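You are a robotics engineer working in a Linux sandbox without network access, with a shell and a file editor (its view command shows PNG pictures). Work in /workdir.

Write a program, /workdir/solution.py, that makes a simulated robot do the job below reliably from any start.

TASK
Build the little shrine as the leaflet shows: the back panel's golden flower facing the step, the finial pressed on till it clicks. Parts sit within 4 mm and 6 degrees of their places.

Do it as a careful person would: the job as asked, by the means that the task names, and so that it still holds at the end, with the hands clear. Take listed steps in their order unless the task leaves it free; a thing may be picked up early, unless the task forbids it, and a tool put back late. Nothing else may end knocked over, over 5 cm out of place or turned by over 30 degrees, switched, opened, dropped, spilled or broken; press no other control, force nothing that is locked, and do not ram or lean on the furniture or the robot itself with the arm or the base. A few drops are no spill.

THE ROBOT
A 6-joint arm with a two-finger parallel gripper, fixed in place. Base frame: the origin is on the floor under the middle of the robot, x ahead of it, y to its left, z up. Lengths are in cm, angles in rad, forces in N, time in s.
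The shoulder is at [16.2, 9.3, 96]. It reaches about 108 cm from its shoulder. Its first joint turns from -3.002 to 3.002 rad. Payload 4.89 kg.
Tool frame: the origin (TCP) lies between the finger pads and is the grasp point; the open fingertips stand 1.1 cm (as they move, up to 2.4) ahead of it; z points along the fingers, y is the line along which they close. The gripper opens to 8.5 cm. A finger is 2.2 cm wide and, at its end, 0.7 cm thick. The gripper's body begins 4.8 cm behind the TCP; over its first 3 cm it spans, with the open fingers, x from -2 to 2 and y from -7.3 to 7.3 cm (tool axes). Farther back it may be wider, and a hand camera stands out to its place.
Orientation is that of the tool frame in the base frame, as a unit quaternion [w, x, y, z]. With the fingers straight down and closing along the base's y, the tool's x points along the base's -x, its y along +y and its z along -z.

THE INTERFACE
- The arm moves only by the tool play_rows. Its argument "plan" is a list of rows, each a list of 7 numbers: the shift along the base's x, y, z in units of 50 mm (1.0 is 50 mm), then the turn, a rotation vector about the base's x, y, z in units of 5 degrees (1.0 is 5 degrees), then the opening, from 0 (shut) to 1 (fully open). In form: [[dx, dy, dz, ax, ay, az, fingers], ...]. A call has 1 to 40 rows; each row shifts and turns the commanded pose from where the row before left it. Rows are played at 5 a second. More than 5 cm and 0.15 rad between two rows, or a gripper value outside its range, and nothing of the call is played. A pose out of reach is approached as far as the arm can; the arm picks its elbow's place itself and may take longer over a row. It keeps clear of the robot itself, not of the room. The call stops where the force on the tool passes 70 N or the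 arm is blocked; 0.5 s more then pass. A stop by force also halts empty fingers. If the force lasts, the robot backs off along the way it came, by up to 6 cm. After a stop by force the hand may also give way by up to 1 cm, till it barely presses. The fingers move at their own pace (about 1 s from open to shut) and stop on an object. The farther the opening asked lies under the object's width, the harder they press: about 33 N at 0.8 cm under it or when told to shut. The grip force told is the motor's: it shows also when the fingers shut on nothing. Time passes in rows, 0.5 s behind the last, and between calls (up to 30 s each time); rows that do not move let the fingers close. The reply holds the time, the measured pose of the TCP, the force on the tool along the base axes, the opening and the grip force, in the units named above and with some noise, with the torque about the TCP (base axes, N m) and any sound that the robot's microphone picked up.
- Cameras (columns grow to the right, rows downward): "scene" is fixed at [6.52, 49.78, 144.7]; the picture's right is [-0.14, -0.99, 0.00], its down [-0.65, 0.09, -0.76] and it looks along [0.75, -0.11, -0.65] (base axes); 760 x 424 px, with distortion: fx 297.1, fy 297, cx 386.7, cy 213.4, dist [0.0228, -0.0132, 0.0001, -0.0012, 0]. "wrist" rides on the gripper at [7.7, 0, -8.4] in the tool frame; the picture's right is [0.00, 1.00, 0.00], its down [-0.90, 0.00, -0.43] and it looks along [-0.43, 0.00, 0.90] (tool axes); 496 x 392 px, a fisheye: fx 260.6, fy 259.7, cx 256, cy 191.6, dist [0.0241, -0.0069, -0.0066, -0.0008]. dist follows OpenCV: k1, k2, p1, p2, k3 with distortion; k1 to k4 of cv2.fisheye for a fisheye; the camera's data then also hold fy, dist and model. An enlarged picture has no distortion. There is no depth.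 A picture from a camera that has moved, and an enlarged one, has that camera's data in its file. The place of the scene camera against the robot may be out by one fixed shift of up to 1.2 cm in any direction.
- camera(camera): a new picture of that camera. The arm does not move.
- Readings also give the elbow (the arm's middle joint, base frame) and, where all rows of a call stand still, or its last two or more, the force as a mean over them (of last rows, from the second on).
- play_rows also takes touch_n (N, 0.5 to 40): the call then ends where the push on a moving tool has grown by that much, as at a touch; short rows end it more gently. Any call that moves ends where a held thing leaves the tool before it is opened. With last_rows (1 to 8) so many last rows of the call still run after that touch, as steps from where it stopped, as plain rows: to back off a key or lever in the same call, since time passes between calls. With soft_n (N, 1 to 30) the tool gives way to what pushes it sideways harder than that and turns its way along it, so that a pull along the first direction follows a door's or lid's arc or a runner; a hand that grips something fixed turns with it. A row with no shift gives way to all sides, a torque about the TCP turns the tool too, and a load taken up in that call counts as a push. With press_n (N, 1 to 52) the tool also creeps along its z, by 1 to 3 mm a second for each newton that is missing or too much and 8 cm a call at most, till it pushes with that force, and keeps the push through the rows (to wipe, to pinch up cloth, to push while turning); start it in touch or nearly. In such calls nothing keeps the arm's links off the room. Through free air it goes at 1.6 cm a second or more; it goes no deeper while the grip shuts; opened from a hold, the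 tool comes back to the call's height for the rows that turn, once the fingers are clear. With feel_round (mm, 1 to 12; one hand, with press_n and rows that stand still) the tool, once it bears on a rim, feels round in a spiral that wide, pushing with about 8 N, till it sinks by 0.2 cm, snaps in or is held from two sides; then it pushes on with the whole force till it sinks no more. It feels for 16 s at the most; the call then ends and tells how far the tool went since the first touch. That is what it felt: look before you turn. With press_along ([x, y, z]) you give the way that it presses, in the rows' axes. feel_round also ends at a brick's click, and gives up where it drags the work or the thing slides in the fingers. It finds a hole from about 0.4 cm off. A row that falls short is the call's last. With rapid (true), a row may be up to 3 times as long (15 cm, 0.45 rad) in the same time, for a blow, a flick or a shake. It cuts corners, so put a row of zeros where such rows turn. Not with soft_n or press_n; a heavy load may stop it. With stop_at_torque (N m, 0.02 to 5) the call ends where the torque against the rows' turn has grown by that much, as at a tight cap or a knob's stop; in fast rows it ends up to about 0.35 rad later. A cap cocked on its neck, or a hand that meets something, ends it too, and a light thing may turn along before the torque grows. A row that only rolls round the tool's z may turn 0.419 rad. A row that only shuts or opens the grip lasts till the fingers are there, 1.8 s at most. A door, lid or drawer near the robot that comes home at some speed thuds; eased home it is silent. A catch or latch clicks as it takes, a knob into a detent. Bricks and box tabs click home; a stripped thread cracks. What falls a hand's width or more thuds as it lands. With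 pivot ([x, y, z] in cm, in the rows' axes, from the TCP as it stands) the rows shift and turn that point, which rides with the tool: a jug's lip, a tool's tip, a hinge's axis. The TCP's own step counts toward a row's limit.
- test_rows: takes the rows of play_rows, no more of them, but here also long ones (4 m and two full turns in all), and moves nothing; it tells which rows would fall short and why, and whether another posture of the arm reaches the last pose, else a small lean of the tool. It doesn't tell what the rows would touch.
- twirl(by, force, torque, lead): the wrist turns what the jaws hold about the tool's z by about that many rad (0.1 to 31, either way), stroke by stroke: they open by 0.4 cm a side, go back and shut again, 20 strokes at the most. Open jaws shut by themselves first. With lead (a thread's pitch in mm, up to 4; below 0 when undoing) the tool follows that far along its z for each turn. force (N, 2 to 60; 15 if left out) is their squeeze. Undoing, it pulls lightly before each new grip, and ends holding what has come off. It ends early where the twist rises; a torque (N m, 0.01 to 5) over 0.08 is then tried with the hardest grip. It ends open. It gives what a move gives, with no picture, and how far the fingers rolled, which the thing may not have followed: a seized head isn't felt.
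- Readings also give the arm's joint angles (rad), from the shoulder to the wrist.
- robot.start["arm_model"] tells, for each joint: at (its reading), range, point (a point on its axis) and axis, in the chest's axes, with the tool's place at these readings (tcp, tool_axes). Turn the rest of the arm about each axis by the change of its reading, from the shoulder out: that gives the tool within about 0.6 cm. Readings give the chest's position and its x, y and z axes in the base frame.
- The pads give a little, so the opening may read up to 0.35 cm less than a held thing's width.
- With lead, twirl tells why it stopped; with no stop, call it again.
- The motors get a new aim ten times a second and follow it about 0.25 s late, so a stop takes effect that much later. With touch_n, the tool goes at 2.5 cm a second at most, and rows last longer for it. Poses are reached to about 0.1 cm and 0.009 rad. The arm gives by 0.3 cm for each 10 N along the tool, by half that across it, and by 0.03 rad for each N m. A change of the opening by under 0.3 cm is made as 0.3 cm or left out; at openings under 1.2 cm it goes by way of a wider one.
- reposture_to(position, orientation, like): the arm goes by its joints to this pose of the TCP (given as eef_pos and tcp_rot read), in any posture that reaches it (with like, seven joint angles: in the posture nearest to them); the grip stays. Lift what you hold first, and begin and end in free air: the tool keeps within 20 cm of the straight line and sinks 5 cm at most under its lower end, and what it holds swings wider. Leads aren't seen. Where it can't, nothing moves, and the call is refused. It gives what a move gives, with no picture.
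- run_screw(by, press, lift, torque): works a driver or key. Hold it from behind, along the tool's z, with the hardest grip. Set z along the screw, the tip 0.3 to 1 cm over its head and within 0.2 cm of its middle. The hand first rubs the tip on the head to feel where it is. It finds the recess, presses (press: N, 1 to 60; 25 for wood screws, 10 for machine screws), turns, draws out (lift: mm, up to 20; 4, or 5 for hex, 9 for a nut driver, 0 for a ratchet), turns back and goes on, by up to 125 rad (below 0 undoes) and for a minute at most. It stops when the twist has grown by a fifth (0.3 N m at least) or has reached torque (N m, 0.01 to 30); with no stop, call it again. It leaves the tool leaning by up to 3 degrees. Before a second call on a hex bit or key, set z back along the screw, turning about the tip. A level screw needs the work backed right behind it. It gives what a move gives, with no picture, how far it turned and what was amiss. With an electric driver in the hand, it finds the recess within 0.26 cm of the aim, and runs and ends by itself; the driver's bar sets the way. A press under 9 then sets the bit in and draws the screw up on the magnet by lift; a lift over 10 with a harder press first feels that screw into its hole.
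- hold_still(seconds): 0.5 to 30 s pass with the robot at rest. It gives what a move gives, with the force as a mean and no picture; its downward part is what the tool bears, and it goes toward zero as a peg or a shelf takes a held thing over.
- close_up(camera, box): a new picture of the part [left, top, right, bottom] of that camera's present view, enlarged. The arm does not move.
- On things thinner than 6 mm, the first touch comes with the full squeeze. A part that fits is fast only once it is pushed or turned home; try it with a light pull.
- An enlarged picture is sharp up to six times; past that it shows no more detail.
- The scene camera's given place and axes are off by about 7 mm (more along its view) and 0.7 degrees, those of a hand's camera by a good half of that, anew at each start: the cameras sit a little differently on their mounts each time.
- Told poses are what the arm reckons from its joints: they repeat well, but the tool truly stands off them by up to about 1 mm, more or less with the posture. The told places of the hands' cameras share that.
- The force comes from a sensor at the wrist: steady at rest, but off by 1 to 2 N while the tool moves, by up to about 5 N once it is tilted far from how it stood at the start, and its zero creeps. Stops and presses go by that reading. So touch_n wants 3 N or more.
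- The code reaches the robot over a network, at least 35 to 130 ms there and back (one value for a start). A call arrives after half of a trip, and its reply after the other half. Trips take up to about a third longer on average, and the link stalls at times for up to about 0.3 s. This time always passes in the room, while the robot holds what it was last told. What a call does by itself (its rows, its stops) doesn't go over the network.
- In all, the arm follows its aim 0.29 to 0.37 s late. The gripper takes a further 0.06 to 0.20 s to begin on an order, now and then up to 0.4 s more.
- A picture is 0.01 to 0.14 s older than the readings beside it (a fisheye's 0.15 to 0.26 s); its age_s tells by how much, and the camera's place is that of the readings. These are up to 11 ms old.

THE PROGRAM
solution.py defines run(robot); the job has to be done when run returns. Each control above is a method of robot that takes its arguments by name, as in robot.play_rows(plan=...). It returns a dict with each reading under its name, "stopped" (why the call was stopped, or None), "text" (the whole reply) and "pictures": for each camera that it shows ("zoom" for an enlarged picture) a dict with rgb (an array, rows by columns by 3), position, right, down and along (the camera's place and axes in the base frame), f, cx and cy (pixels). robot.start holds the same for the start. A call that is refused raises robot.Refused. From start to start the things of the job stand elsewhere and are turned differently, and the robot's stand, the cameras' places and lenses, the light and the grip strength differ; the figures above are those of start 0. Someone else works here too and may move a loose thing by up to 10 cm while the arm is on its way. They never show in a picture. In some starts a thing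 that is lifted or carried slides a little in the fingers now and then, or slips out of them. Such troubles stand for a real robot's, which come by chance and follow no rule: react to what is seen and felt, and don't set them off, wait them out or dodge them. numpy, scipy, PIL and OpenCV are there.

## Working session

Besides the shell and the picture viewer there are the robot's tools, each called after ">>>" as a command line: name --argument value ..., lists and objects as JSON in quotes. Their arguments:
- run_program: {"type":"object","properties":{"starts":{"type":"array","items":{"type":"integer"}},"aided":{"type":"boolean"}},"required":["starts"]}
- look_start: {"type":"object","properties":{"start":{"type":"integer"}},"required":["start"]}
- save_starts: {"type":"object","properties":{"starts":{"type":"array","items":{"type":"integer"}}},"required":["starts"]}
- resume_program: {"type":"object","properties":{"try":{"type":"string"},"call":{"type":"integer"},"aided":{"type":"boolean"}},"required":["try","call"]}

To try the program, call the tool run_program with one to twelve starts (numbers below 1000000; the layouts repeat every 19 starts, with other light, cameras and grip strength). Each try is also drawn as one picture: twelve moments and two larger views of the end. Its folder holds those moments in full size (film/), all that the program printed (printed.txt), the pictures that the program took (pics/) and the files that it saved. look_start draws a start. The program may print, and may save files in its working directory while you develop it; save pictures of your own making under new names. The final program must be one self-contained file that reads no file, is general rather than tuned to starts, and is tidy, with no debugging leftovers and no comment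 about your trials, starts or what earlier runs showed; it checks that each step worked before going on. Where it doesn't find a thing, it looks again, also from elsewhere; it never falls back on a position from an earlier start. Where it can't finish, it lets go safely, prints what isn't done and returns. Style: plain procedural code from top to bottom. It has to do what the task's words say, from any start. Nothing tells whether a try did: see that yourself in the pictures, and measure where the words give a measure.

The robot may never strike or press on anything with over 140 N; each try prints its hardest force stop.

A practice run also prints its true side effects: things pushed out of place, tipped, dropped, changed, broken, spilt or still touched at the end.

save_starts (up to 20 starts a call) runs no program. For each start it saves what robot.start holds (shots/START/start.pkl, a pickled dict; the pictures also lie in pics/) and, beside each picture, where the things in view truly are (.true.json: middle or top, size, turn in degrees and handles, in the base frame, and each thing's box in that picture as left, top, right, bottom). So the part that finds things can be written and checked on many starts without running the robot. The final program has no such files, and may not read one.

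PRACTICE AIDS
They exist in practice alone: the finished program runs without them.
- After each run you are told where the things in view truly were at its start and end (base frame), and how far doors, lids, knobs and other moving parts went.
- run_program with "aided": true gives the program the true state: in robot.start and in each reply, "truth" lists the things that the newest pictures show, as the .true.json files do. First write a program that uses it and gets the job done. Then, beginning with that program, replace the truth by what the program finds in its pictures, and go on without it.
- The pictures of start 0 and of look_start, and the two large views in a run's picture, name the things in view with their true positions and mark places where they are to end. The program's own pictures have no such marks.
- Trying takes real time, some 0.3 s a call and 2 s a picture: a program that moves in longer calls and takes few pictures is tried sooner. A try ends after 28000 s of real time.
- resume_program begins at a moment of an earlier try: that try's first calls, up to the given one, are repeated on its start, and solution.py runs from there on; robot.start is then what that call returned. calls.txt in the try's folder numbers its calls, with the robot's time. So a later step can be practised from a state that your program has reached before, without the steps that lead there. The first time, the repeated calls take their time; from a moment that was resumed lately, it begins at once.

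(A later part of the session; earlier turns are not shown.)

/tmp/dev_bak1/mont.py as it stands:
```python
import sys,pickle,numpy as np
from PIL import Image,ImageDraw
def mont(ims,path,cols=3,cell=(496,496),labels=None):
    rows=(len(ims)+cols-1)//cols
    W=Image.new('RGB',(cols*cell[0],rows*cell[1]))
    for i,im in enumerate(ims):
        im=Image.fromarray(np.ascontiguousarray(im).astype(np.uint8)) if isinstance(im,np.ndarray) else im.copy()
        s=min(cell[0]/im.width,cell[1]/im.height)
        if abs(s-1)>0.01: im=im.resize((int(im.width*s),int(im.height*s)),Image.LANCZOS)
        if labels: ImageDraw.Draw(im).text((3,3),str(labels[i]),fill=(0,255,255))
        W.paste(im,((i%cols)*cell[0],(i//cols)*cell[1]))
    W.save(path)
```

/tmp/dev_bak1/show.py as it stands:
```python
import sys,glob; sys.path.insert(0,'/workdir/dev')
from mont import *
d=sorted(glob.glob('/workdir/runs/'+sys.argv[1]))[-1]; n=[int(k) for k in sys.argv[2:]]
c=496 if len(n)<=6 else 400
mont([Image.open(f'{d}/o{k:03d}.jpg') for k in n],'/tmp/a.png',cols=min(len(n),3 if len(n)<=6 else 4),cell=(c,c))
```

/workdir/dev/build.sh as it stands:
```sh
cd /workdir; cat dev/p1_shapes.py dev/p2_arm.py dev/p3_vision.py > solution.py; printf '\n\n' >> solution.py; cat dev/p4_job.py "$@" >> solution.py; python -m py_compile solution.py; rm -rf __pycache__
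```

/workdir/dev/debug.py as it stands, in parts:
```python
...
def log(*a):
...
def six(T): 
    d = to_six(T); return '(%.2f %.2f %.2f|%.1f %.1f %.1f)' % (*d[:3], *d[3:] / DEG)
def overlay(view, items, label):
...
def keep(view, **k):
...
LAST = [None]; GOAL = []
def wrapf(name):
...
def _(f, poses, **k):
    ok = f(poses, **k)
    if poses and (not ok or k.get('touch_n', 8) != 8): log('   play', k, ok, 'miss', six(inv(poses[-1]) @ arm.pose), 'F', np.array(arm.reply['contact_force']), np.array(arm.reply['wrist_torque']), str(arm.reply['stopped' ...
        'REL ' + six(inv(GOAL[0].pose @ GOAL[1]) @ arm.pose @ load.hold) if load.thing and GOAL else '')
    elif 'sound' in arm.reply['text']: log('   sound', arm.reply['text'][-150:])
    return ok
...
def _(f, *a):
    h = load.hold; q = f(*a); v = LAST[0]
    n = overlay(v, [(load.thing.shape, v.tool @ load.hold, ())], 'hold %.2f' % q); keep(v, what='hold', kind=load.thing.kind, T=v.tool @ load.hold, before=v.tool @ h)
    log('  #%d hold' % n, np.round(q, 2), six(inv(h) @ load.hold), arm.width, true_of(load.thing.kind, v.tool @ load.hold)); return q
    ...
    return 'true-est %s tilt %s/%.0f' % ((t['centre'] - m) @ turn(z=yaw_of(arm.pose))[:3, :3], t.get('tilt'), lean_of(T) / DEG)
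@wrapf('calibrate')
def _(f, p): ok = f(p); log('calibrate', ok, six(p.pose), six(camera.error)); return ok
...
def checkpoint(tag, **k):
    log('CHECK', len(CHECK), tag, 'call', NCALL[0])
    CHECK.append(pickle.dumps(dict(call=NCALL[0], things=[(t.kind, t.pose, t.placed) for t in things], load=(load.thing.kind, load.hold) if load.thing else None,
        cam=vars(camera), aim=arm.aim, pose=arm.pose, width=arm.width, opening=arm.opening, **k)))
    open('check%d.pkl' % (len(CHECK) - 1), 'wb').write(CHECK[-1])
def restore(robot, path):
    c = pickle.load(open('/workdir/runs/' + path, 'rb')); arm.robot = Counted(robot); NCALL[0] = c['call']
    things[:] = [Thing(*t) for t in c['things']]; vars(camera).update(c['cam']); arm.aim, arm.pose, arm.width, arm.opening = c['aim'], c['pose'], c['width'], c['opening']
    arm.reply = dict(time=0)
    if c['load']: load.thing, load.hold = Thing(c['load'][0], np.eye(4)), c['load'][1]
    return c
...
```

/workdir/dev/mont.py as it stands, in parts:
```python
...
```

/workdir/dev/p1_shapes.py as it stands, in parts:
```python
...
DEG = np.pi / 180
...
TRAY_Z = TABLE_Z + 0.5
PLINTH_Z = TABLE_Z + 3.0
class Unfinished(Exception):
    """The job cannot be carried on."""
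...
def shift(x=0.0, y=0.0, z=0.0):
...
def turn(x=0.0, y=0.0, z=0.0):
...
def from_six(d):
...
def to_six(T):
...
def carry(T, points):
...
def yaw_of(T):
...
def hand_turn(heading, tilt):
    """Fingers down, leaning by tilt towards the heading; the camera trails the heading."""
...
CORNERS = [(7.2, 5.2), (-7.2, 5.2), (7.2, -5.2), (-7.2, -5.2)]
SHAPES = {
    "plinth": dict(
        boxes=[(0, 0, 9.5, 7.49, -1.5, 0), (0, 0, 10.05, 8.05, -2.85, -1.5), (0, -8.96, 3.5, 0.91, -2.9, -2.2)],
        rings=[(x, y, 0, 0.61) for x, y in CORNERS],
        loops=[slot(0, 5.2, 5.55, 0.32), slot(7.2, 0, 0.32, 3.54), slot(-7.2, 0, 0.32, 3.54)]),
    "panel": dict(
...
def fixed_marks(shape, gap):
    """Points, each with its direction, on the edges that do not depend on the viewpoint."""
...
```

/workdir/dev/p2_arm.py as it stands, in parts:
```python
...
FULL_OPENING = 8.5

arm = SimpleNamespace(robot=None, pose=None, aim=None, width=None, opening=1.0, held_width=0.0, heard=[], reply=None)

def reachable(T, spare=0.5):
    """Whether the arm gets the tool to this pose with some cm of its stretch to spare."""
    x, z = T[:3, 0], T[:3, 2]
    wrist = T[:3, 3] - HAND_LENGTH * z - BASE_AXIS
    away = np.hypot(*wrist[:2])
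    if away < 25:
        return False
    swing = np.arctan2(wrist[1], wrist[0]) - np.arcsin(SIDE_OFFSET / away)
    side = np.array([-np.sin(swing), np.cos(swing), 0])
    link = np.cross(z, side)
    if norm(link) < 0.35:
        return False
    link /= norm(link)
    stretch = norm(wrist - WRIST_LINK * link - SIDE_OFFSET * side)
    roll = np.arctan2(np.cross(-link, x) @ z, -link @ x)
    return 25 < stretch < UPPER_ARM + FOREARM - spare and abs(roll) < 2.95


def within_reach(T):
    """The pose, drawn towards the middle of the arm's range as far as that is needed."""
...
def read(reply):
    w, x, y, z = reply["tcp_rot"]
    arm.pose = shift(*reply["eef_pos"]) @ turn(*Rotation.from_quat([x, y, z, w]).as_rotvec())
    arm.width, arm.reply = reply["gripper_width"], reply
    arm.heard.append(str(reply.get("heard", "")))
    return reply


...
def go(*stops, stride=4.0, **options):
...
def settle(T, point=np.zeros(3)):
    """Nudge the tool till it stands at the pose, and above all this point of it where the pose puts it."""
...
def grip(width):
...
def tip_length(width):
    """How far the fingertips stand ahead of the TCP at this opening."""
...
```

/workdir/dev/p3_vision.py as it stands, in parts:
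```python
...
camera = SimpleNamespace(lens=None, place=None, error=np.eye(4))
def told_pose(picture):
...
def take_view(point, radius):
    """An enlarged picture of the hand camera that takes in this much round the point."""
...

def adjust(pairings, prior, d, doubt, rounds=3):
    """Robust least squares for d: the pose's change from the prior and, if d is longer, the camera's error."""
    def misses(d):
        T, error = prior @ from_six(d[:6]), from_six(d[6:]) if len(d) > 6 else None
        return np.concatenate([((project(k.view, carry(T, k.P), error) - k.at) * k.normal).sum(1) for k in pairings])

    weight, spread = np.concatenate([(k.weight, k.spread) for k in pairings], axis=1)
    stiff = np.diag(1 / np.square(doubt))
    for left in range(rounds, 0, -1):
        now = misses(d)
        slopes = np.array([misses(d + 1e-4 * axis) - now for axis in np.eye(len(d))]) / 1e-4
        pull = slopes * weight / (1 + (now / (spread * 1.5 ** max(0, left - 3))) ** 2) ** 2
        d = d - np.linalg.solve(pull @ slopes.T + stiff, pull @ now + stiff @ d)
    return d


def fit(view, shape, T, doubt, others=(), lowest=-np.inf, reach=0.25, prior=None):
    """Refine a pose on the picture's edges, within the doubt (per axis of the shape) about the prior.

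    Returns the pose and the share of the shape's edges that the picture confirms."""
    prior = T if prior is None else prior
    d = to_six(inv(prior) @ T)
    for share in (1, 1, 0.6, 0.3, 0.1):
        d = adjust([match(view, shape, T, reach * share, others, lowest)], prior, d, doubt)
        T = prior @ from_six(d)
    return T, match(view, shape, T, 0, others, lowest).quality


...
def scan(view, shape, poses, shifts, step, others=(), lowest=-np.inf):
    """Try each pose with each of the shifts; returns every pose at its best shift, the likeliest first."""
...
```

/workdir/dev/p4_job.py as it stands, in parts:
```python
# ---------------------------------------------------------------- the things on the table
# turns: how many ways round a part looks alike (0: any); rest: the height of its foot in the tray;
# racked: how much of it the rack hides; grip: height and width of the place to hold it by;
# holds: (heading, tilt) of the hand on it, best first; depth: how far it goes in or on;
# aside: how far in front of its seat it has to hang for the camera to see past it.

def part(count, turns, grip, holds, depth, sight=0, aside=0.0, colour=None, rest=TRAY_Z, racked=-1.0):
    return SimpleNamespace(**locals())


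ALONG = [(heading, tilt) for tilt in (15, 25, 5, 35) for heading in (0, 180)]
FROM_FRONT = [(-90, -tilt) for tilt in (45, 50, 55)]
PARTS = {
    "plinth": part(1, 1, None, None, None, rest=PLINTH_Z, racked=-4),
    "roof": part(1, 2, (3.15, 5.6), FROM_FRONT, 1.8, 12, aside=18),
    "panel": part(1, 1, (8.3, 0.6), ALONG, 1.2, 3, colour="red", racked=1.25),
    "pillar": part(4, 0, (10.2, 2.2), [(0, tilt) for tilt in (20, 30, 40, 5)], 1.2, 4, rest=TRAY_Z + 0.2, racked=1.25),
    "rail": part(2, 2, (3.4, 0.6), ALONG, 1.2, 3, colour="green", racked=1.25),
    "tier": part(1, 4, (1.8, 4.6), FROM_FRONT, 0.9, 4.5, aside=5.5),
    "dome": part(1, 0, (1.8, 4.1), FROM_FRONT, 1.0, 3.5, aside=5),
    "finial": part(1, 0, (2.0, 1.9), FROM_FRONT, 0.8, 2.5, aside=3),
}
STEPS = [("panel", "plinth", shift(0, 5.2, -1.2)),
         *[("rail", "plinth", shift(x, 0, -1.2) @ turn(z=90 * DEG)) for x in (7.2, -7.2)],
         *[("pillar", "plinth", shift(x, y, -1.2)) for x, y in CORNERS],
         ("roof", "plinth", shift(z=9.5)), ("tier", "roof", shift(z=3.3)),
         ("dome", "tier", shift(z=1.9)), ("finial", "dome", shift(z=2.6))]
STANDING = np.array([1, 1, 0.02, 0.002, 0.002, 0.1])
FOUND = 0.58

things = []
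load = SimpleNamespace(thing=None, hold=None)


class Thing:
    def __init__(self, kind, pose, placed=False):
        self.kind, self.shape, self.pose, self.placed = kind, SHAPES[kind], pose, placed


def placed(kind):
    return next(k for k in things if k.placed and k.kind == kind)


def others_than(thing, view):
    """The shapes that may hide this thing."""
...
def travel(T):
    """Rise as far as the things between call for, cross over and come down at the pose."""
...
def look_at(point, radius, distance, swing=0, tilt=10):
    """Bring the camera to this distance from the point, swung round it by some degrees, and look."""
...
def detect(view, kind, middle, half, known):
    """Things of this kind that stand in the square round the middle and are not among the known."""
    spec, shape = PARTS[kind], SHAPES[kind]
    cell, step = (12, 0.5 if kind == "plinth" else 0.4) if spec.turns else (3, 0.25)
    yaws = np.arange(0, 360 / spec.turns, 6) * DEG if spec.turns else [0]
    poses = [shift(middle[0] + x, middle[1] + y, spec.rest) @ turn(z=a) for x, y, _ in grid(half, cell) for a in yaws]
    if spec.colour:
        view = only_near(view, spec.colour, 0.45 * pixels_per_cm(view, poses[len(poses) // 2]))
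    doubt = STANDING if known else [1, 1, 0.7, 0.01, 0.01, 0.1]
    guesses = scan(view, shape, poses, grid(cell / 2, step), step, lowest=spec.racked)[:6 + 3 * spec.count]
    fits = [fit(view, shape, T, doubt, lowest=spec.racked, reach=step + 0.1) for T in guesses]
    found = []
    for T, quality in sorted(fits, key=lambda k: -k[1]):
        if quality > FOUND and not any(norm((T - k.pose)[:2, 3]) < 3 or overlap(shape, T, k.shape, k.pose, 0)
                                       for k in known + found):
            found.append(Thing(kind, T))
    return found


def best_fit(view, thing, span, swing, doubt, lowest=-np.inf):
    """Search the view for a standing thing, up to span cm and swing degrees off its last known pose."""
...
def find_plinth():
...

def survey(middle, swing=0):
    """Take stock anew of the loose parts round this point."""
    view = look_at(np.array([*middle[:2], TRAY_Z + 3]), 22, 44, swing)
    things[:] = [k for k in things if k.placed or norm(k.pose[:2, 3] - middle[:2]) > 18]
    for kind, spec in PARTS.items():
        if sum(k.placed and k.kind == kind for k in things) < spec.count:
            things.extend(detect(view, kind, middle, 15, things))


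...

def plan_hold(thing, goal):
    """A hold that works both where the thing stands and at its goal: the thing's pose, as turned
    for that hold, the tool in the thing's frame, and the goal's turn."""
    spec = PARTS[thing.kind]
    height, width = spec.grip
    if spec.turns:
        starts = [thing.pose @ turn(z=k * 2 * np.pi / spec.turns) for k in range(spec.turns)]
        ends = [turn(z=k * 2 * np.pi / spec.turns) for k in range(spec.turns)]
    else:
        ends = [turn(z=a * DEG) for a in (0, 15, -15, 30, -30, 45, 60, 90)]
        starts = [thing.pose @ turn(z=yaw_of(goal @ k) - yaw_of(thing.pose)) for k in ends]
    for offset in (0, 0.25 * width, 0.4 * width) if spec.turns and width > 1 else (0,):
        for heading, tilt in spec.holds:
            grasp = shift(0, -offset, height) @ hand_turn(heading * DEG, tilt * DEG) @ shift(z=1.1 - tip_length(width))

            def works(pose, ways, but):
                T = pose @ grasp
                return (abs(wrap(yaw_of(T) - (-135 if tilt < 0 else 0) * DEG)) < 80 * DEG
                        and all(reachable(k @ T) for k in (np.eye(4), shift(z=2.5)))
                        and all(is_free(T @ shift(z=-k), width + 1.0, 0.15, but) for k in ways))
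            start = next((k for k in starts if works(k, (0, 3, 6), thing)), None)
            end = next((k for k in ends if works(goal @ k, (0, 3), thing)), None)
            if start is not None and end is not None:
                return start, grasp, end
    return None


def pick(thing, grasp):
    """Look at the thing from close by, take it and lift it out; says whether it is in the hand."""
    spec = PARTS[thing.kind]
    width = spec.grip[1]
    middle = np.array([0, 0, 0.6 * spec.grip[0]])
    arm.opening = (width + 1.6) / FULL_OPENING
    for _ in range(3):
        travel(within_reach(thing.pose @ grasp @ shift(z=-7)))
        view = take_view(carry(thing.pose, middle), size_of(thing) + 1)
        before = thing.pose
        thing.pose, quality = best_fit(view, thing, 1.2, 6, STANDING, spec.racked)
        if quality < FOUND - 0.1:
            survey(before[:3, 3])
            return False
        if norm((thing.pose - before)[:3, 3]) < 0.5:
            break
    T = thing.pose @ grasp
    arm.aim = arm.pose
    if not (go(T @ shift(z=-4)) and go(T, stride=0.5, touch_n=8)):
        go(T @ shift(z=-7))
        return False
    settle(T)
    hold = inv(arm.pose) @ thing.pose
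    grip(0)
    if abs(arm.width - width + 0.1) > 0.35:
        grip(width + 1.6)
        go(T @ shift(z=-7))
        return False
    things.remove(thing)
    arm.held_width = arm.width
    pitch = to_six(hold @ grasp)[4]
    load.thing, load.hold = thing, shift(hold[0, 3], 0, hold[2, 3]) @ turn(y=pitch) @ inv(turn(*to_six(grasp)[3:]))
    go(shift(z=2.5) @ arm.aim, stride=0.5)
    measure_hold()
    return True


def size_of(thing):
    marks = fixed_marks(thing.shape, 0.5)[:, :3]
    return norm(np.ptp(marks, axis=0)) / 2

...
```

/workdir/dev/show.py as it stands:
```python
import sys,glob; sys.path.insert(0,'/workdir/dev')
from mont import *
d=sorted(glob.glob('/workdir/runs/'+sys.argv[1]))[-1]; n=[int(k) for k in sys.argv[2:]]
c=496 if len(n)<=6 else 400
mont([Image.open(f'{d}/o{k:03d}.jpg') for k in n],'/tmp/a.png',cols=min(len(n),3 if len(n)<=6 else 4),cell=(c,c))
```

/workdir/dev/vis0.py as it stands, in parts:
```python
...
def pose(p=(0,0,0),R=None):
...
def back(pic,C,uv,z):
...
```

```bash
cd /workdir && cp -r dev /tmp/dev_bak2 && python - <<'E'
import re
def sub(path, a, b):
    s=open(path).read(); assert s.count(a)==1,(path,a,s.count(a)); open(path,'w').write(s.replace(a,b))
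sub('dev/p2_arm.py','return 25 < stretch','return 19 < stretch')
sub('dev/p3_vision.py','def adjust(pairings, prior, d, doubt, rounds=3):','def adjust(pairings, prior, d, doubt, rounds=3, about=np.eye(4)):')
sub('dev/p3_vision.py','T, error = prior @ from_six(d[:6]), from_six','T, error = prior @ about @ from_six(d[:6]) @ inv(about), from_six')
sub('dev/p3_vision.py','''reach=0.25, prior=None):
    """Refine a pose on the picture's edges, within the doubt (per axis of the shape) about the prior.
''','''reach=0.25, prior=None, about=np.eye(4)):
    """Refine a pose on the picture's edges, within the doubt of the prior. The doubt is given
    per axis of a frame that rides with the shape (about).
''')
sub('dev/p3_vision.py','''    d = to_six(inv(prior) @ T)
''','''    d = to_six(inv(prior @ about) @ T @ about)
''')
sub('dev/p3_vision.py','''prior, d, doubt)
        T = prior @ from_six(d)
''','''prior, d, doubt, about=about)
        T = prior @ about @ from_six(d) @ inv(about)
''')
s=open('dev/p4_job.py').read()
head=s[:s.index('def placed(kind)')]; mid=s[s.index('def placed(kind)'):s.index('def survey(')]; plan=s[s.index('def plan_hold'):s.index('def pick(')]
head='''# ---------------------------------------------------------------- the things on the table
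# turns: how many ways round a part looks alike (0: any); grip: height and width of the place to
# hold it by; holds: (heading, tilt) of the hand on it, best first; depth: how far it goes in or on;
# sight: how much round its seat is looked at closely; aside: where it hangs meanwhile, so that the
# camera sees past it (along and across the heading); rest: the height of its foot in the tray;
# racked: how much of it the rack hides.

def part(count, turns, grip=None, holds=(), depth=0.0, sight=0.0, aside=(0, 0), colour=None, rest=TRAY_Z, racked=-1.0):
    return SimpleNamespace(**locals())


ALONG = [(heading, tilt) for tilt in (15, 25, 5, 35, -5) for heading in (0, 180)]
FROM_FRONT = [(-90, -tilt) for tilt in (45, 50, 55)]
PARTS = {
    "plinth": part(1, 1, rest=PLINTH_Z, racked=-4),
    "roof": part(1, 2, (3.15, 5.6), FROM_FRONT, 1.8, 12, (18, 0)),
    "panel": part(1, 1, (8.3, 0.6), ALONG, 1.4, 3, (0, -1.5), "red", racked=1.25),
    "pillar": part(4, 0, (10.2, 2.2), [(0, tilt) for tilt in (20, 30, 40, 5)], 1.2, 4, rest=TRAY_Z + 0.2, racked=1.25),
    "rail": part(2, 2, (3.4, 0.6), ALONG, 1.4, 3, (0, -1.5), "green", racked=1.25),
    "tier": part(1, 4, (1.8, 4.6), FROM_FRONT, 0.9, 4.5, (6, 0)),
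    "dome": part(1, 0, (1.8, 4.1), FROM_FRONT, 1.0, 3.5, (5.5, 0)),
    "finial": part(1, 0, (2.0, 1.9), FROM_FRONT, 0.8, 2.5, (3.5, 0)),
}
STEPS = [("panel", "plinth", shift(0, 5.2, -1.4)),
         *[("rail", "plinth", shift(x, 0, -1.4) @ turn(z=90 * DEG)) for x in (7.2, -7.2)],
         *[("pillar", "plinth", shift(x, y, -1.2)) for x, y in CORNERS],
         ("roof", "plinth", shift(z=9.5)), ("tier", "roof", shift(z=3.3)),
         ("dome", "tier", shift(z=1.9)), ("finial", "dome", shift(z=2.6))]
STANDING = np.array([1, 1, 0.02, 0.002, 0.002, 0.1])
FOUND = 0.58
HOVER = 1.8

things = []
load = SimpleNamespace(thing=None, hold=None, first_hold=None, origin=None)


class Thing:
    def __init__(self, kind, pose, quality=1.0):
        self.kind, self.shape, self.pose, self.quality, self.placed = kind, SHAPES[kind], pose, quality, False
        corners = fixed_marks(self.shape, 0.5)[:, :3]
        self.middle, self.size = (corners.min(0) + corners.max(0)) / 2, norm(np.ptp(corners, axis=0)) / 2


'''
mid=mid.replace('found.append(Thing(kind, T))','found.append(Thing(kind, T, quality))')
tail='''def survey(middle, swings=(0, -35)):
    """Take stock anew of the loose parts round this point; while any are missing, from a second side too."""
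    things[:] = [k for k in things if k.placed or norm(k.pose[:2, 3] - middle[:2]) > 18]
    counted = [k for k in things if k.placed]
    for swing in swings:
        wanted = [kind for kind, spec in PARTS.items() if sum(k.kind == kind for k in counted) < spec.count]
        if wanted:
            view = look_at(np.array([*middle[:2], TRAY_Z + 3]), 22, 44, swing)
        for kind in wanted:
            things.extend(detect(view, kind, middle, 15, things))
        counted = things


def loose_parts(kind):
    """The likeliest loose parts of this kind; where none is known, the table is searched all round the plinth."""
    spots = [(-26, 0), (27, 0), (-26, -14), (27, -14), (0, -20), (-42, -4), (42, -4)]
    for swings, spot in [(swings, spot) for swings in ((0, -35), (35,)) for spot in spots]:
        loose = sorted((k for k in things if k.kind == kind and not k.placed), key=lambda k: -k.quality)
        if loose:
            return loose[:PARTS[kind].count - sum(k.kind == kind and k.placed for k in things)]
        survey(carry(placed("plinth").pose, np.array([*spot, 0])), swings)
    raise Unfinished(f"no {kind} is to be found")


# ---------------------------------------------------------------- picking and placing

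'''+plan+'''def pick(thing, grasp):
    """Look at the thing from close by, take it and lift it out; says whether it is in the hand."""
    spec = PARTS[thing.kind]
    width = spec.grip[1]
    arm.opening = (width + 1.6) / FULL_OPENING
    for _ in range(3):
        travel(within_reach(thing.pose @ grasp @ shift(z=-7)))
        view = take_view(carry(thing.pose, thing.middle), thing.size + 1)
        before = thing.pose
        thing.pose, quality = best_fit(view, thing, 1.2, 6, STANDING, spec.racked)
        if quality < FOUND - 0.1:
            survey(before[:3, 3])
            return False
        if norm((thing.pose - before)[:3, 3]) < 0.5:
            break
    T = thing.pose @ grasp
    arm.aim = arm.pose
    if not (go(T @ shift(z=-4)) and go(T, stride=0.5, touch_n=8)):
        go(T @ shift(z=-7))
        return False
    settle(T)
    hold = inv(arm.pose) @ thing.pose
    grip(0)
    if abs(arm.width - width + 0.1) > 0.35:
        grip(width + 1.6)
        go(T @ shift(z=-7))
        return False
    things.remove(thing)
    pitch = to_six(hold @ grasp)[4]
    load.hold = load.first_hold = shift(hold[0, 3], 0, hold[2, 3]) @ turn(y=pitch) @ inv(turn(*to_six(grasp)[3:]))
    load.thing, load.origin, arm.held_width = thing, arm.pose @ load.hold, arm.width
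    go(shift(z=3.5) @ arm.aim, stride=0.5)
    return True


def measure_hold():
    """Fit the held part anew: it may have sunk in the fingers, or swung about the pads."""
    thing = load.thing
    view = take_view(carry(arm.pose @ load.hold, thing.middle), thing.size + 0.5)
    others = [(k.shape, k.pose) for k in things]
    prior = view.tool @ load.first_hold
    pads = shift(*carry(view.tool, np.array([0, 0, tip_length(arm.width) - 1.1]))) @ turn(z=yaw_of(view.tool))
    about = inv(prior) @ pads
    edge_on = arm.width < 1
    doubt = [0.04 if edge_on else 0.2, 0.1, 0.5, 0.005, 0.08, 0.005]
    poses = [pads @ turn(y=a * DEG) @ inv(about) for a in np.arange(-24, 25, 1.5)]
    slides = np.array([(x, 0, z) for x in ([0] if edge_on else np.arange(-0.4, 0.5, 0.1))
                       for z in np.arange(-2, 0.8, 0.1)]) @ pads[:3, :3].T
    guesses = [view.tool @ load.hold] + scan(view, thing.shape, poses, slides, 0.1, others)[:4]
    fits = [fit(view, thing.shape, T, doubt, others, reach=0.15, prior=prior, about=about) for T in guesses]
    T, quality = max(fits, key=lambda k: k[1] + 0.05 * (k is fits[0]))
    load.hold = inv(view.tool) @ T
    return quality


def move_built(support, T):
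    """Put the support at this pose, and move all that is built along with it."""
    change = T @ inv(support.pose)
    for k in things:
        if k.placed:
            k.pose = change @ k.pose


def measure_support(support, point, radius):
    """Fit the plinth or the topmost part anew: first as a whole, then closely round the point.

    Says whether it stands where it did; if it does not, the plinth is sought from farther off."""
    view = take_view(point, max(radius, 0.75 * support.size))
    T, quality = best_fit(view, support, 0.6, 0, [1, 1, 1e-4, 1e-5, 1e-5, 0.05])
    if quality < 0.42:
        plinth = placed("plinth")
        view = look_at(plinth.pose[:3, 3], 24, 42)
        T, quality = best_fit(view, plinth, 12, 30, STANDING)
        if quality > FOUND - 0.1:
            move_built(plinth, T)
        return False
    move_built(support, T)
    if radius < 0.75 * support.size:
        view = take_view(point, radius)
        move_built(support, best_fit(view, support, 0, 0, [0.1, 0.1, 1e-4, 1e-5, 1e-5, 0.001])[0])
    return True


def tool_over(goal, height, along=0.0, across=0.0):
    """The tool's pose with the held part this high over the goal, and this far off it."""
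    T = shift(z=height) @ goal @ inv(load.hold)
    return shift(*carry(turn(z=yaw_of(T)), np.array([along, across, 0]))) @ T


def lower_onto(goal, depth):
    """Lower the held part by feel; says whether it came to rest at the goal's height."""
    above = tool_over(goal, depth + 0.7)
    arm.aim = arm.pose
    if go(above, stride=0.4, touch_n=6):
        settle(above, load.hold[:3, 3])
        go(shift(z=-depth - 1.4) @ arm.aim, stride=0.1, touch_n=6)
    return -0.5 < (arm.pose @ load.hold - goal)[2, 3] < 0.3


def let_go(pose):
    """Open the fingers on the held part, which stands at this pose, and draw back."""
    thing, load.thing, arm.held_width = load.thing, None, 0.0
    thing.pose = pose
    things.append(thing)
    grip(PARTS[thing.kind].grip[1] + 1.0)
    go(arm.aim @ shift(z=-6), stride=1.0)


def put_back():
    """Stand the held part where it was taken from."""
    depth = max(PARTS[load.thing.kind].racked, 0)
    for across in (0, 0.08, -0.08, 0):
        travel(tool_over(load.origin, depth + HOVER))
        measure_hold()
        if lower_onto(tool_over(load.origin, 0, 0, across) @ load.hold, depth):
            break
    let_go(load.origin)


def place(support, seat):
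    """Set the held part on its seat and let go of it, or else put it back; says whether it went home."""
    spec = PARTS[load.thing.kind]
    for along in (0, 0, 0.08, -0.08):
        goal = support.pose @ seat
        travel(within_reach(tool_over(goal, spec.depth + HOVER, *spec.aside)))
        measure_hold()
        point = goal[:3, 3] + [0, 0, 0 if spec.aside[0] else spec.depth]
        if spec.aside[1]:
            point -= (load.thing.shape["boxes"][0][2] + 0.5) * turn(z=yaw_of(arm.pose))[:3, 0]
        if not measure_support(support, point, spec.sight):
            continue
        goal = support.pose @ seat
        travel(tool_over(goal, spec.depth + HOVER))
        if spec.aside[0]:
            measure_hold()
        if lower_onto(tool_over(goal, 0, along) @ load.hold, spec.depth):
            let_go(goal)
            return True
        go(shift(z=(tool_over(goal, spec.depth + HOVER) - arm.aim)[2, 3]) @ arm.aim, stride=0.5)
    put_back()
    return False


def is_seated(thing):
    """Look whether the part sits as it should; one that stands high or aslant gets that pose."""
    view = take_view(carry(thing.pose, thing.middle), thing.size + 1.5)
    others = others_than(thing, view)
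    seated = fit(view, thing.shape, thing.pose, [0.1, 0.1, 0.1, 0.01, 0.01, 0.02], others, reach=0.15)[1]
    poses = [thing.pose @ turn(y=a * DEG) for a in range(-12, 13, 3)]
    guess = scan(view, thing.shape, poses, np.outer(np.arange(0.5, 2.2, 0.1), [0, 0, 1]), 0.1, others)[0]
    T, raised = fit(view, thing.shape, guess, [0.1, 0.1, 0.1, 0.03, 0.03, 0.03], others, reach=0.15)
    if raised > seated + 0.1 and (T - thing.pose)[2, 3] > 0.4:
        thing.pose = T
        return False
    return seated > 0.45


def build(kind, support, seat):
    """Bring a part of this kind to its seat on the support."""
    for _ in range(6):
        loose = sorted(loose_parts(kind), key=lambda k: (inv(placed("plinth").pose) @ k.pose)[0, 3])
        plans = ((k, plan_hold(k, support.pose @ seat)) for k in loose)
        thing, plan = next((k for k in plans if k[1]), (loose[0], None))
        if not plan:
            survey(thing.pose[:3, 3])
            continue
        thing.pose, grasp, end = plan
        try:
            if pick(thing, grasp) and place(support, seat @ end) and is_seated(thing):
                thing.placed = True
                return
        except Slipped:
            load.thing, arm.held_width = None, 0.0
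            survey(arm.pose[:3, 3])
    raise Unfinished(f"the {kind} could not be brought home")


def press_finial():
    """Press on the finial's tip with one shut fingertip, harder and harder till it clicks."""
    finial, heading = placed("finial"), yaw_of(arm.pose)
    arm.opening = 0.0
    for tilt in (0, -5, -10, -15):
        T = shift(*finial.pose[:3, 3] + [0, 0, 3.6]) @ hand_turn(heading, tilt * DEG) @ shift(0, 0.35, -tip_length(0))
        if reachable(shift(z=2) @ T):
            break
    for _ in range(2):
        travel(shift(z=2) @ T)
        if not go(shift(z=-0.6) @ T, stride=0.1, touch_n=4):
            for force in (10, 17, 24, 31, 38, 45, 52):
                if "snap" not in arm.heard:
                    read(arm.robot.play_rows(plan=[[0] * 7] * 8, press_n=force, press_along=[0, 0, -1]))
        go(shift(z=7) @ arm.aim, stride=1.0)
        if "snap" in arm.heard:
            return
    raise Unfinished("the finial has not clicked")


def check_shrine():
    """Stand back and look whether the tower is still in place."""
    look_at(placed("tier").pose[:3, 3], 12, 28, -90, -30)
    astray = [kind for kind in ("roof", "tier", "dome", "finial") if not is_seated(placed(kind))]
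    if astray:
        raise Unfinished("out of place: " + ", ".join(astray))


def run(robot):
    arm.robot = robot
    read(robot.start)
    arm.aim = arm.pose
    camera.lens = robot.start["pictures"]["wrist"]
    camera.place = inv(arm.pose) @ told_pose(camera.lens)
    try:
        find_plinth()
        for side in (-26, 27):
            survey(carry(placed("plinth").pose, np.array([side, 0, 0])))
        for kind, support, seat in STEPS:
            build(kind, placed(support), seat)
        press_finial()
        check_shrine()
        print("The shrine is built.")
    except (Unfinished, robot.Refused) as why:
        print("Not done:", why)
        if load.thing:
            put_back()
'''
open('dev/p4_job.py','w').write(head+mid+tail)
sub('dev/p2_arm.py','heard=[], reply=None','heard="", reply=None')
sub('dev/p2_arm.py','arm.heard.append(str(reply.get("heard", "")))','arm.heard += str(reply.get("heard", ""))')
# debug
sub('dev/debug.py',"things[:] = [Thing(*t) for t in c['things']];","things[:] = [Thing(*t[:2]) for t in c['things']]; [setattr(k, 'placed', t[2]) for k, t in zip(things, c['things'])];")
sub('dev/debug.py',"if c['load']: load.thing, load.hold = Thing(c['load'][0], np.eye(4)), c['load'][1]","if c['load']: load.thing, load.hold, load.first_hold, load.origin = Thing(c['load'][0], np.eye(4)), c['load'][1], c['load'][1], c['origin']; arm.held_width = arm.width")
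sub('dev/debug.py',"cam=vars(camera), aim","origin=load.origin, cam=vars(camera), aim")
sub('dev/debug.py',"before=v.tool @ h)","before=v.tool @ h, first=load.first_hold)")
sub('dev/debug.py',"@wrapf('calibrate')","""FITS = []
@wrapf('fit')
def _(f, *a, **k): FITS[:] = FITS[-3:] + [f(*a, **k)]; return FITS[-1]
@wrapf('is_seated')
def _(f, t):
    T = t.pose; ok = f(t); v = LAST[0]
    n = overlay(v, [(t.shape, FITS[-2][0], others_than(t, v))], 'seated %s' % ok); keep(v, what='seated', kind=t.kind, T=T)
    log('  #%d seated' % n, t.kind, ok, '%.2f %.2f' % (FITS[-2][1], FITS[-1][1]), six(inv(T) @ FITS[-2][0]), 'NOTE' if not ok or FITS[-2][1] < max(.6, FITS[-1][1] + .05) else ''); return ok
@wrapf('put_back')
def _(f): log('NOTE put_back'); return f()
@wrapf('lower_onto')
def _(f, g, d):
    ok = f(g, d); r = inv(g) @ arm.pose @ load.hold; log('   lowered', ok, six(r), 'NOTE' if not ok or abs(r[2, 3]) > .2 else ''); return ok
@wrapf('calibrate')""")
sub('dev/debug.py',"if poses and (not ok or k.get('touch_n', 8) != 8):","if poses and not ok:")
s=open('dev/sum.py').read()
s=s.replace('''if "touch_n': 6" in l: n+=1; z=float(re.search(r'REL \\(\\S+ \\S+ ([-\\d.]+)',l)[1]); odd=z>.24''','''if "touch_n': 6" in l: odd=False''')
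open('dev/sum.py','w').write(s)
E
sh dev/build.sh dev/debug.py; grep -n "touch_n" dev/sum.py
```

```text
9:            if "touch_n': 6" in l: odd=False
10:            else: odd="touch_n': 4" not in l and 'end' not in L[L.index(l)+1]
15:        if odd: print('  ',cur,re.sub(r"\{'touch_n': (\d)\}|miss \([^)]*\)(?=.*REL)|in row \d+: the force on the tool\S* \S*|  +",lambda m:' t'+m[1] if m[1] else ' ',l[7:])[:190])
```

>>> run_program --starts '[0,9]' --aided true

```text
start 0: the program ran to its end; ended at 441 s after 222 calls; force stops 0; side effects: none; picture: runs/016_start0/film.png
truly, at the start (base frame, cm): shrine plinth middle [85.1, 12.7, 75.5], turned -50.0 degrees; shrine pillar middle [61.4, 33.3, 80.9], turned -47.0 degrees; shrine pillar middle [64.5, 30.0, 80.9], turned -47.0 degrees; shrine pillar middle [67.6, 26.8, 80.9], turned -47.0 degrees; shrine pillar middle [70.7, 23.5, 80.9], turned -47.0 degrees; green side rail middle [57.1, 25.5, 76.9], turned 43.0 degrees; green side rail middle [62.6, 19.7, 76.9], turned 43.0 degrees; painted back panel middle [71.9, 33.9, 79.4], turned -47.0 degrees; shrine roof middle [108.1, -3.3, 76.6], turned -45.0 degrees; square tower tier middle [94.5, -8.1, 75.9], turned -45.0 degrees; ribbed tower dome middle [99.3, -12.9, 76.2], turned -45.0 degrees; small tower finial middle [103.5, -17.1, 76.3], turned -45.0 degrees
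truly, at the end (base frame, cm): shrine plinth middle [85.1, 12.7, 75.5], turned -50.0 degrees; shrine pillar middle [94.4, 11.1, 82.0], turned -47.0 degrees; shrine pillar middle [85.1, 22.1, 82.0], turned -47.0 degrees; shrine pillar middle [86.4, 4.4, 82.1], turned -46.0 degrees; shrine pillar middle [77.1, 15.4, 82.1], turned -47.0 degrees; green side rail middle [81.1, 18.8, 78.0], turned 40.0 degrees; painted back panel middle [89.7, 16.6, 80.5], turned -50.0 degrees; shrine roof middle [85.7, 13.2, 88.6], turned -50.0 degrees; square tower tier middle [85.7, 13.2, 91.2], turned -50.0 degrees; ribbed tower dome middle [85.7, 13.1, 93.4], turned -45.0 degrees; small tower finial middle [85.7, 13.1, 96.1], turned -45.0 degrees; shrine roof tray middle [104.7, -6.7, 74.6], turned -45.0 degrees; little shrine leaflet middle [105.6, 33.2, 87.3], turned -39.0 degrees; shrine pillar tray middle [65.0, 27.4, 74.9], turned -47.0 degrees
The shrine is built.

start 9: the program ran to its end; ended at 817 s after 441 calls; force stops 0; side effects: none; picture: runs/016_start9/film.png
truly, at the start (base frame, cm): shrine plinth middle [67.8, 8.8, 75.5], turned -31.0 degrees; shrine pillar middle [43.1, 28.4, 80.9], turned -47.0 degrees; shrine pillar middle [46.2, 25.1, 80.9], turned -47.0 degrees; shrine pillar middle [49.3, 21.8, 80.9], turned -47.0 degrees; shrine pillar middle [52.3, 18.5, 80.9], turned -47.0 degrees; green side rail middle [38.8, 20.6, 76.9], turned 43.0 degrees; green side rail middle [44.3, 14.7, 76.9], turned 43.0 degrees; painted back panel middle [53.6, 28.9, 79.4], turned -47.0 degrees; shrine roof middle [86.4, -8.8, 76.6], turned -41.0 degrees; square tower tier middle [73.2, -14.5, 75.9], turned -41.0 degrees; ribbed tower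 dome middle [78.2, -18.9, 76.2], turned -41.0 degrees; small tower finial middle [82.7, -22.9, 76.3], turned -41.0 degrees; shrine pillar tray middle [46.6, 22.4, 74.9], turned -47.0 degrees; little shrine leaflet middle [86.9, 29.4, 87.3], turned -44.0 degrees
truly, at the end (base frame, cm): shrine plinth middle [67.8, 8.8, 75.5], turned -31.0 degrees; shrine pillar middle [77.1, 10.3, 82.0], turned -46.0 degrees; shrine pillar middle [64.7, 17.7, 82.0], turned -46.0 degrees; shrine pillar middle [71.8, 1.4, 82.0], turned -46.0 degrees; shrine pillar middle [59.4, 8.8, 82.0], turned -47.0 degrees; painted back panel middle [70.9, 14.0, 80.5], turned -31.0 degrees; shrine roof middle [68.2, 9.5, 88.6], turned -31.0 degrees; square tower tier middle [68.1, 9.5, 91.2], turned -31.0 degrees; ribbed tower dome middle [68.1, 9.5, 93.4], turned -41.0 degrees; small tower finial middle [68.1, 9.5, 96.1], turned -41.0 degrees; shrine roof tray middle [83.2, -12.4, 74.6], turned -41.0 degrees; little shrine leaflet middle [86.9, 29.4, 87.3], turned -44.0 degrees; shrine pillar tray middle [46.4, 22.6, 74.9], turned -46.0 degrees
The shrine is built.
```

```bash
cd /workdir; python dev/sum.py '016*' | cut -c1-170 | head -90
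```

```text
== 016_start0 [440.2] end 36.653473041 The shrine is built.
   finial[21@200]  #56 hold 0.79 (-0.00 0.06 -0.00|1.6 -0.0 0.0) 1.88 true-est [ 0.09 -0.07 0.09] tilt 0/1
   finial[21@200]  HEARD snap 10 call 215
   finial[21@200]  play {} False miss (-0.01 -0.06 0.66|-0.2 0.2 0.0) F [ 1. -0.5 0.2] [ 0.05 0.15 -0.01] 
== 016_start9 [815.8] end 53.004113054 The shrine is built.
   rail[2@30]  #7 fit rail q 0.92 (0.72 0.04 -0.00|-0.0 0.0 0.4)
   rail[3@38]  lowered False (0.02 -0.04 1.20|-0.2 -0.1 -0.2) NOTE
   rail[3@38]  lowered False (0.04 -0.03 1.24|-0.1 -0.2 -0.0) NOTE
   rail[3@38]  lowered False (-0.04 0.01 1.37|-0.1 -0.3 -0.0) NOTE
   rail[3@38]  lowered False (0.08 -0.05 1.25|-0.1 -0.2 -0.1) NOTE
   rail[3@38]  NOTE put_back
   rail[4@90]  lowered False (-0.02 0.03 1.39|0.0 -0.3 0.1) NOTE
   rail[4@90]  lowered False (-0.04 -0.00 1.35|-0.0 -0.2 0.1) NOTE
   rail[4@90]  lowered False (0.02 0.04 1.39|-0.2 -0.4 0.2) NOTE
   rail[4@90]  lowered False (-0.01 -0.04 1.34|0.0 0.3 0.2) NOTE
   rail[4@90]  NOTE put_back
   rail[4@90]  lowered False (0.08 0.04 1.09|0.3 -0.2 -0.1) NOTE
   rail[5@139]  lowered False (0.02 -0.03 1.19|-0.2 -0.1 -0.1) NOTE
   rail[5@139]  lowered False (0.06 -0.02 1.15|0.1 0.2 -0.2) NOTE
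   rail[5@139]  lowered False (-0.05 0.01 1.37|-0.1 -0.3 0.2) NOTE
   rail[5@139]  lowered False (-0.03 0.02 1.36|0.0 0.2 -0.3) NOTE
   rail[5@139]  NOTE put_back
   rail[6@190]  lowered False (0.04 -0.05 1.13|-0.1 -0.2 -0.2) NOTE
   rail[6@190]  lowered False (0.02 0.02 1.37|0.1 0.0 0.2) NOTE
   rail[6@190]  lowered False (-0.03 0.08 1.37|0.3 -0.0 0.2) NOTE
   rail[6@190]  lowered False (-0.01 -0.03 1.33|-0.1 0.2 -0.1) NOTE
   rail[6@190]  NOTE put_back
   finial[24@392]  #111 fit finial q 0.13 (-1.75 -0.38 -0.00|0.0 0.0 -0.0)
   finial[24@392]  #112 survey 
   finial[24@392]  #113 survey 
   finial[24@392]  #114 survey 
   finial[24@392]  #115 survey 
   finial[24@392]  #116 survey finial(82.8,-23.0)
   finial[25@419]  HEARD snap 17 call 434
   finial[25@419]  play {} False miss (-0.02 -0.08 0.86|-0.2 0.1 0.0) F [ 0. -0.2 0.5] [ 0.03 -0.01 0. ] 
   finial[25@419]  #123 seated tier True 0.76 0.73 (0.00 0.07 -0.03|-0.1 -0.0 0.1) NOTE
```

```bash
cd /workdir && grep -n "" runs/016_start9/log.txt | sed -n '1,4p;17,52p' | cut -c1-190 | sed 's/in row.*REL/REL/'; python dev/show.py '016_start9' 8 9 10 12 13 1
```

```text
1:[ 22.7] calibrate True (68.26 9.44 77.00|-0.0 0.0 -30.0) (-0.32 0.09 0.11|-0.3 0.2 -0.4)
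2:[ 33.7] #0 survey panel(53.4,28.9) pillar(49.3,21.8) pillar(43.0,28.3) pillar(46.2,25.1) pillar(52.4,18.5) rail(44.3,14.6) rail(38.3,20.0) finial(58.3,28.2)
3:[ 40.2] #1 survey panel(53.4,28.9) pillar(49.3,21.8) pillar(43.0,28.3) pillar(46.2,25.1) pillar(52.4,18.5) rail(44.3,14.6) rail(38.3,20.0) finial(58.3,28.2) roof(86.4,-9.0) tier(73.3,-14.9
4:[ 40.2] CHECK 0 build panel call 14
17:[ 75.8] plan rail yaw 43 lean 15 off 0.0 end -0
18:[ 80.7]   #7 fit rail q 0.92 (0.72 0.04 -0.00|-0.0 0.0 0.4)
19:[ 82.3]   #8 fit rail q 0.90 (-0.01 -0.02 -0.00|-0.0 0.0 0.0)
20:[ 88.7]    grip 0 0.6 34.4 F [ 1.  -0.5  1.2]
21:[ 91.3] CHECK 3 place rail call 38
22:[ 97.8]   #9 hold 0.87 (0.05 -0.02 -0.01|-0.2 -0.5 0.1) 0.6 true-est [0.1  0.05 0.05] tilt 0/0
23:[ 97.8]   #10 fit plinth q 0.68 (-0.02 -0.19 -0.00|-0.0 -0.0 0.1)
24:[ 97.8]   #11 fit plinth q 0.78 (-0.02 0.02 0.00|-0.0 -0.0 -0.0)
25:[106.0]    settle [0.   0.05 0.  ] [ 0.21 -0.11  0.19] 4.1s
26:[109.3]    play {'touch_n': 6} False miss (-0.53 0.03 -1.83|0.2 -0.1 0.2) F [ 0.8 -0.1  0.2] [-0.02  0.03 -0.03] REL (0.02 -0.04 1.20|-0.2 -0.1 -0.2
27:[109.3]    lowered False (0.02 -0.04 1.20|-0.2 -0.1 -0.2) NOTE
28:[112.7]   #12 hold 0.86 (0.00 0.00 -0.00|0.0 -0.0 0.0) 0.6 true-est [0.11 0.07 0.03] tilt 0/0
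29:[112.7]   #13 fit plinth q 0.68 (0.02 -0.00 -0.00|-0.0 -0.0 -0.0)
30:[112.7]   #14 fit plinth q 0.81 (-0.02 0.01 0.00|-0.0 -0.0 -0.0)
31:[118.1]    settle [ 0.04  0.02 -0.02] [-0.06 -0.09 -0.4 ] 1.4s
32:[121.4]    play {'touch_n': 6} False miss (-0.48 -0.02 -1.97|0.1 -0.2 0.0) F [-0.5  1.   1.2] [-0.15 -0.16 -0.09] REL (0.04 -0.03 1.24|-0.1 -0.2 -0.
33:[121.4]    lowered False (0.04 -0.03 1.24|-0.1 -0.2 -0.0) NOTE
34:[124.7]   #15 hold 0.86 (-0.00 0.00 0.00|0.0 0.0 -0.0) 0.6 true-est [0.1  0.08 0.04] tilt 1/0
35:[124.7]   #16 fit plinth q 0.68 (-0.01 -0.02 -0.00|-0.0 -0.0 -0.0)
36:[124.7]   #17 fit plinth q 0.81 (-0.02 0.02 0.00|-0.0 -0.0 -0.0)
37:[132.9]    settle [-0.06 -0.01 -0.02] [ 0.04 -0.17 -0.01] 4.1s
38:[135.7]    play {'touch_n': 6} False miss (-0.47 -0.00 -2.14|-0.2 -0.3 0.5) F [0.1 0.5 1.8] [-0.05 -0.06  0.  ] REL (0.04 0.01 1.37|-0.1 -0.3 -0.0)
39:[135.7]    lowered False (-0.04 0.01 1.37|-0.1 -0.3 -0.0) NOTE
40:[139.1]   #18 hold 0.86 (0.00 -0.00 -0.00|-0.0 -0.0 -0.0) 0.6 true-est [0.05 0.01 0.02] tilt 1/0
41:[139.1]   #19 fit plinth q 0.69 (0.04 -0.01 -0.00|-0.0 -0.0 0.0)
42:[139.1]   #20 fit plinth q 0.80 (-0.01 0.00 0.00|-0.0 -0.0 -0.0)
43:[143.1]    settle [0.04 0.02 0.  ] [ 0.07 -0.19  0.04] 0.0s
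44:[146.2]    play {'touch_n': 6} False miss (-0.56 -0.04 -1.87|0.1 -0.2 0.0) F [1.1 1.4 1.6] [-0.12  0.03  0.03] REL (0.00 -0.05 1.25|-0.1 -0.2 -0.1)
45:[146.2]    lowered False (0.08 -0.05 1.25|-0.1 -0.2 -0.1) NOTE
46:[148.2] NOTE put_back
47:[158.1]   #21 hold 0.87 (-0.02 0.00 0.01|0.0 0.1 -0.0) 0.6 true-est [ 0.02  0.02 -0.  ] tilt 1/0
48:[160.2]    settle [-0.02  0.04 -0.02] [ 0.29 -0.14 -0.17] 0.0s
49:[165.4]    play {'touch_n': 6} False miss (-0.17 -0.01 -0.69|0.3 -0.2 -0.2) F [0.2 0.8 2.1] [-0.12  0.    0.  ] REL (-5.06 38.20 -1.09|-0.4 -0.1 -15
50:[165.4]    lowered True (0.01 -0.04 0.02|-0.4 -0.2 0.1) 
51:[169.3] plan rail yaw 44 lean 15 off 0.0 end -0
52:[170.9]   #22 fit rail q 0.91 (-0.02 0.01 -0.00|0.0 0.0 0.5)
```

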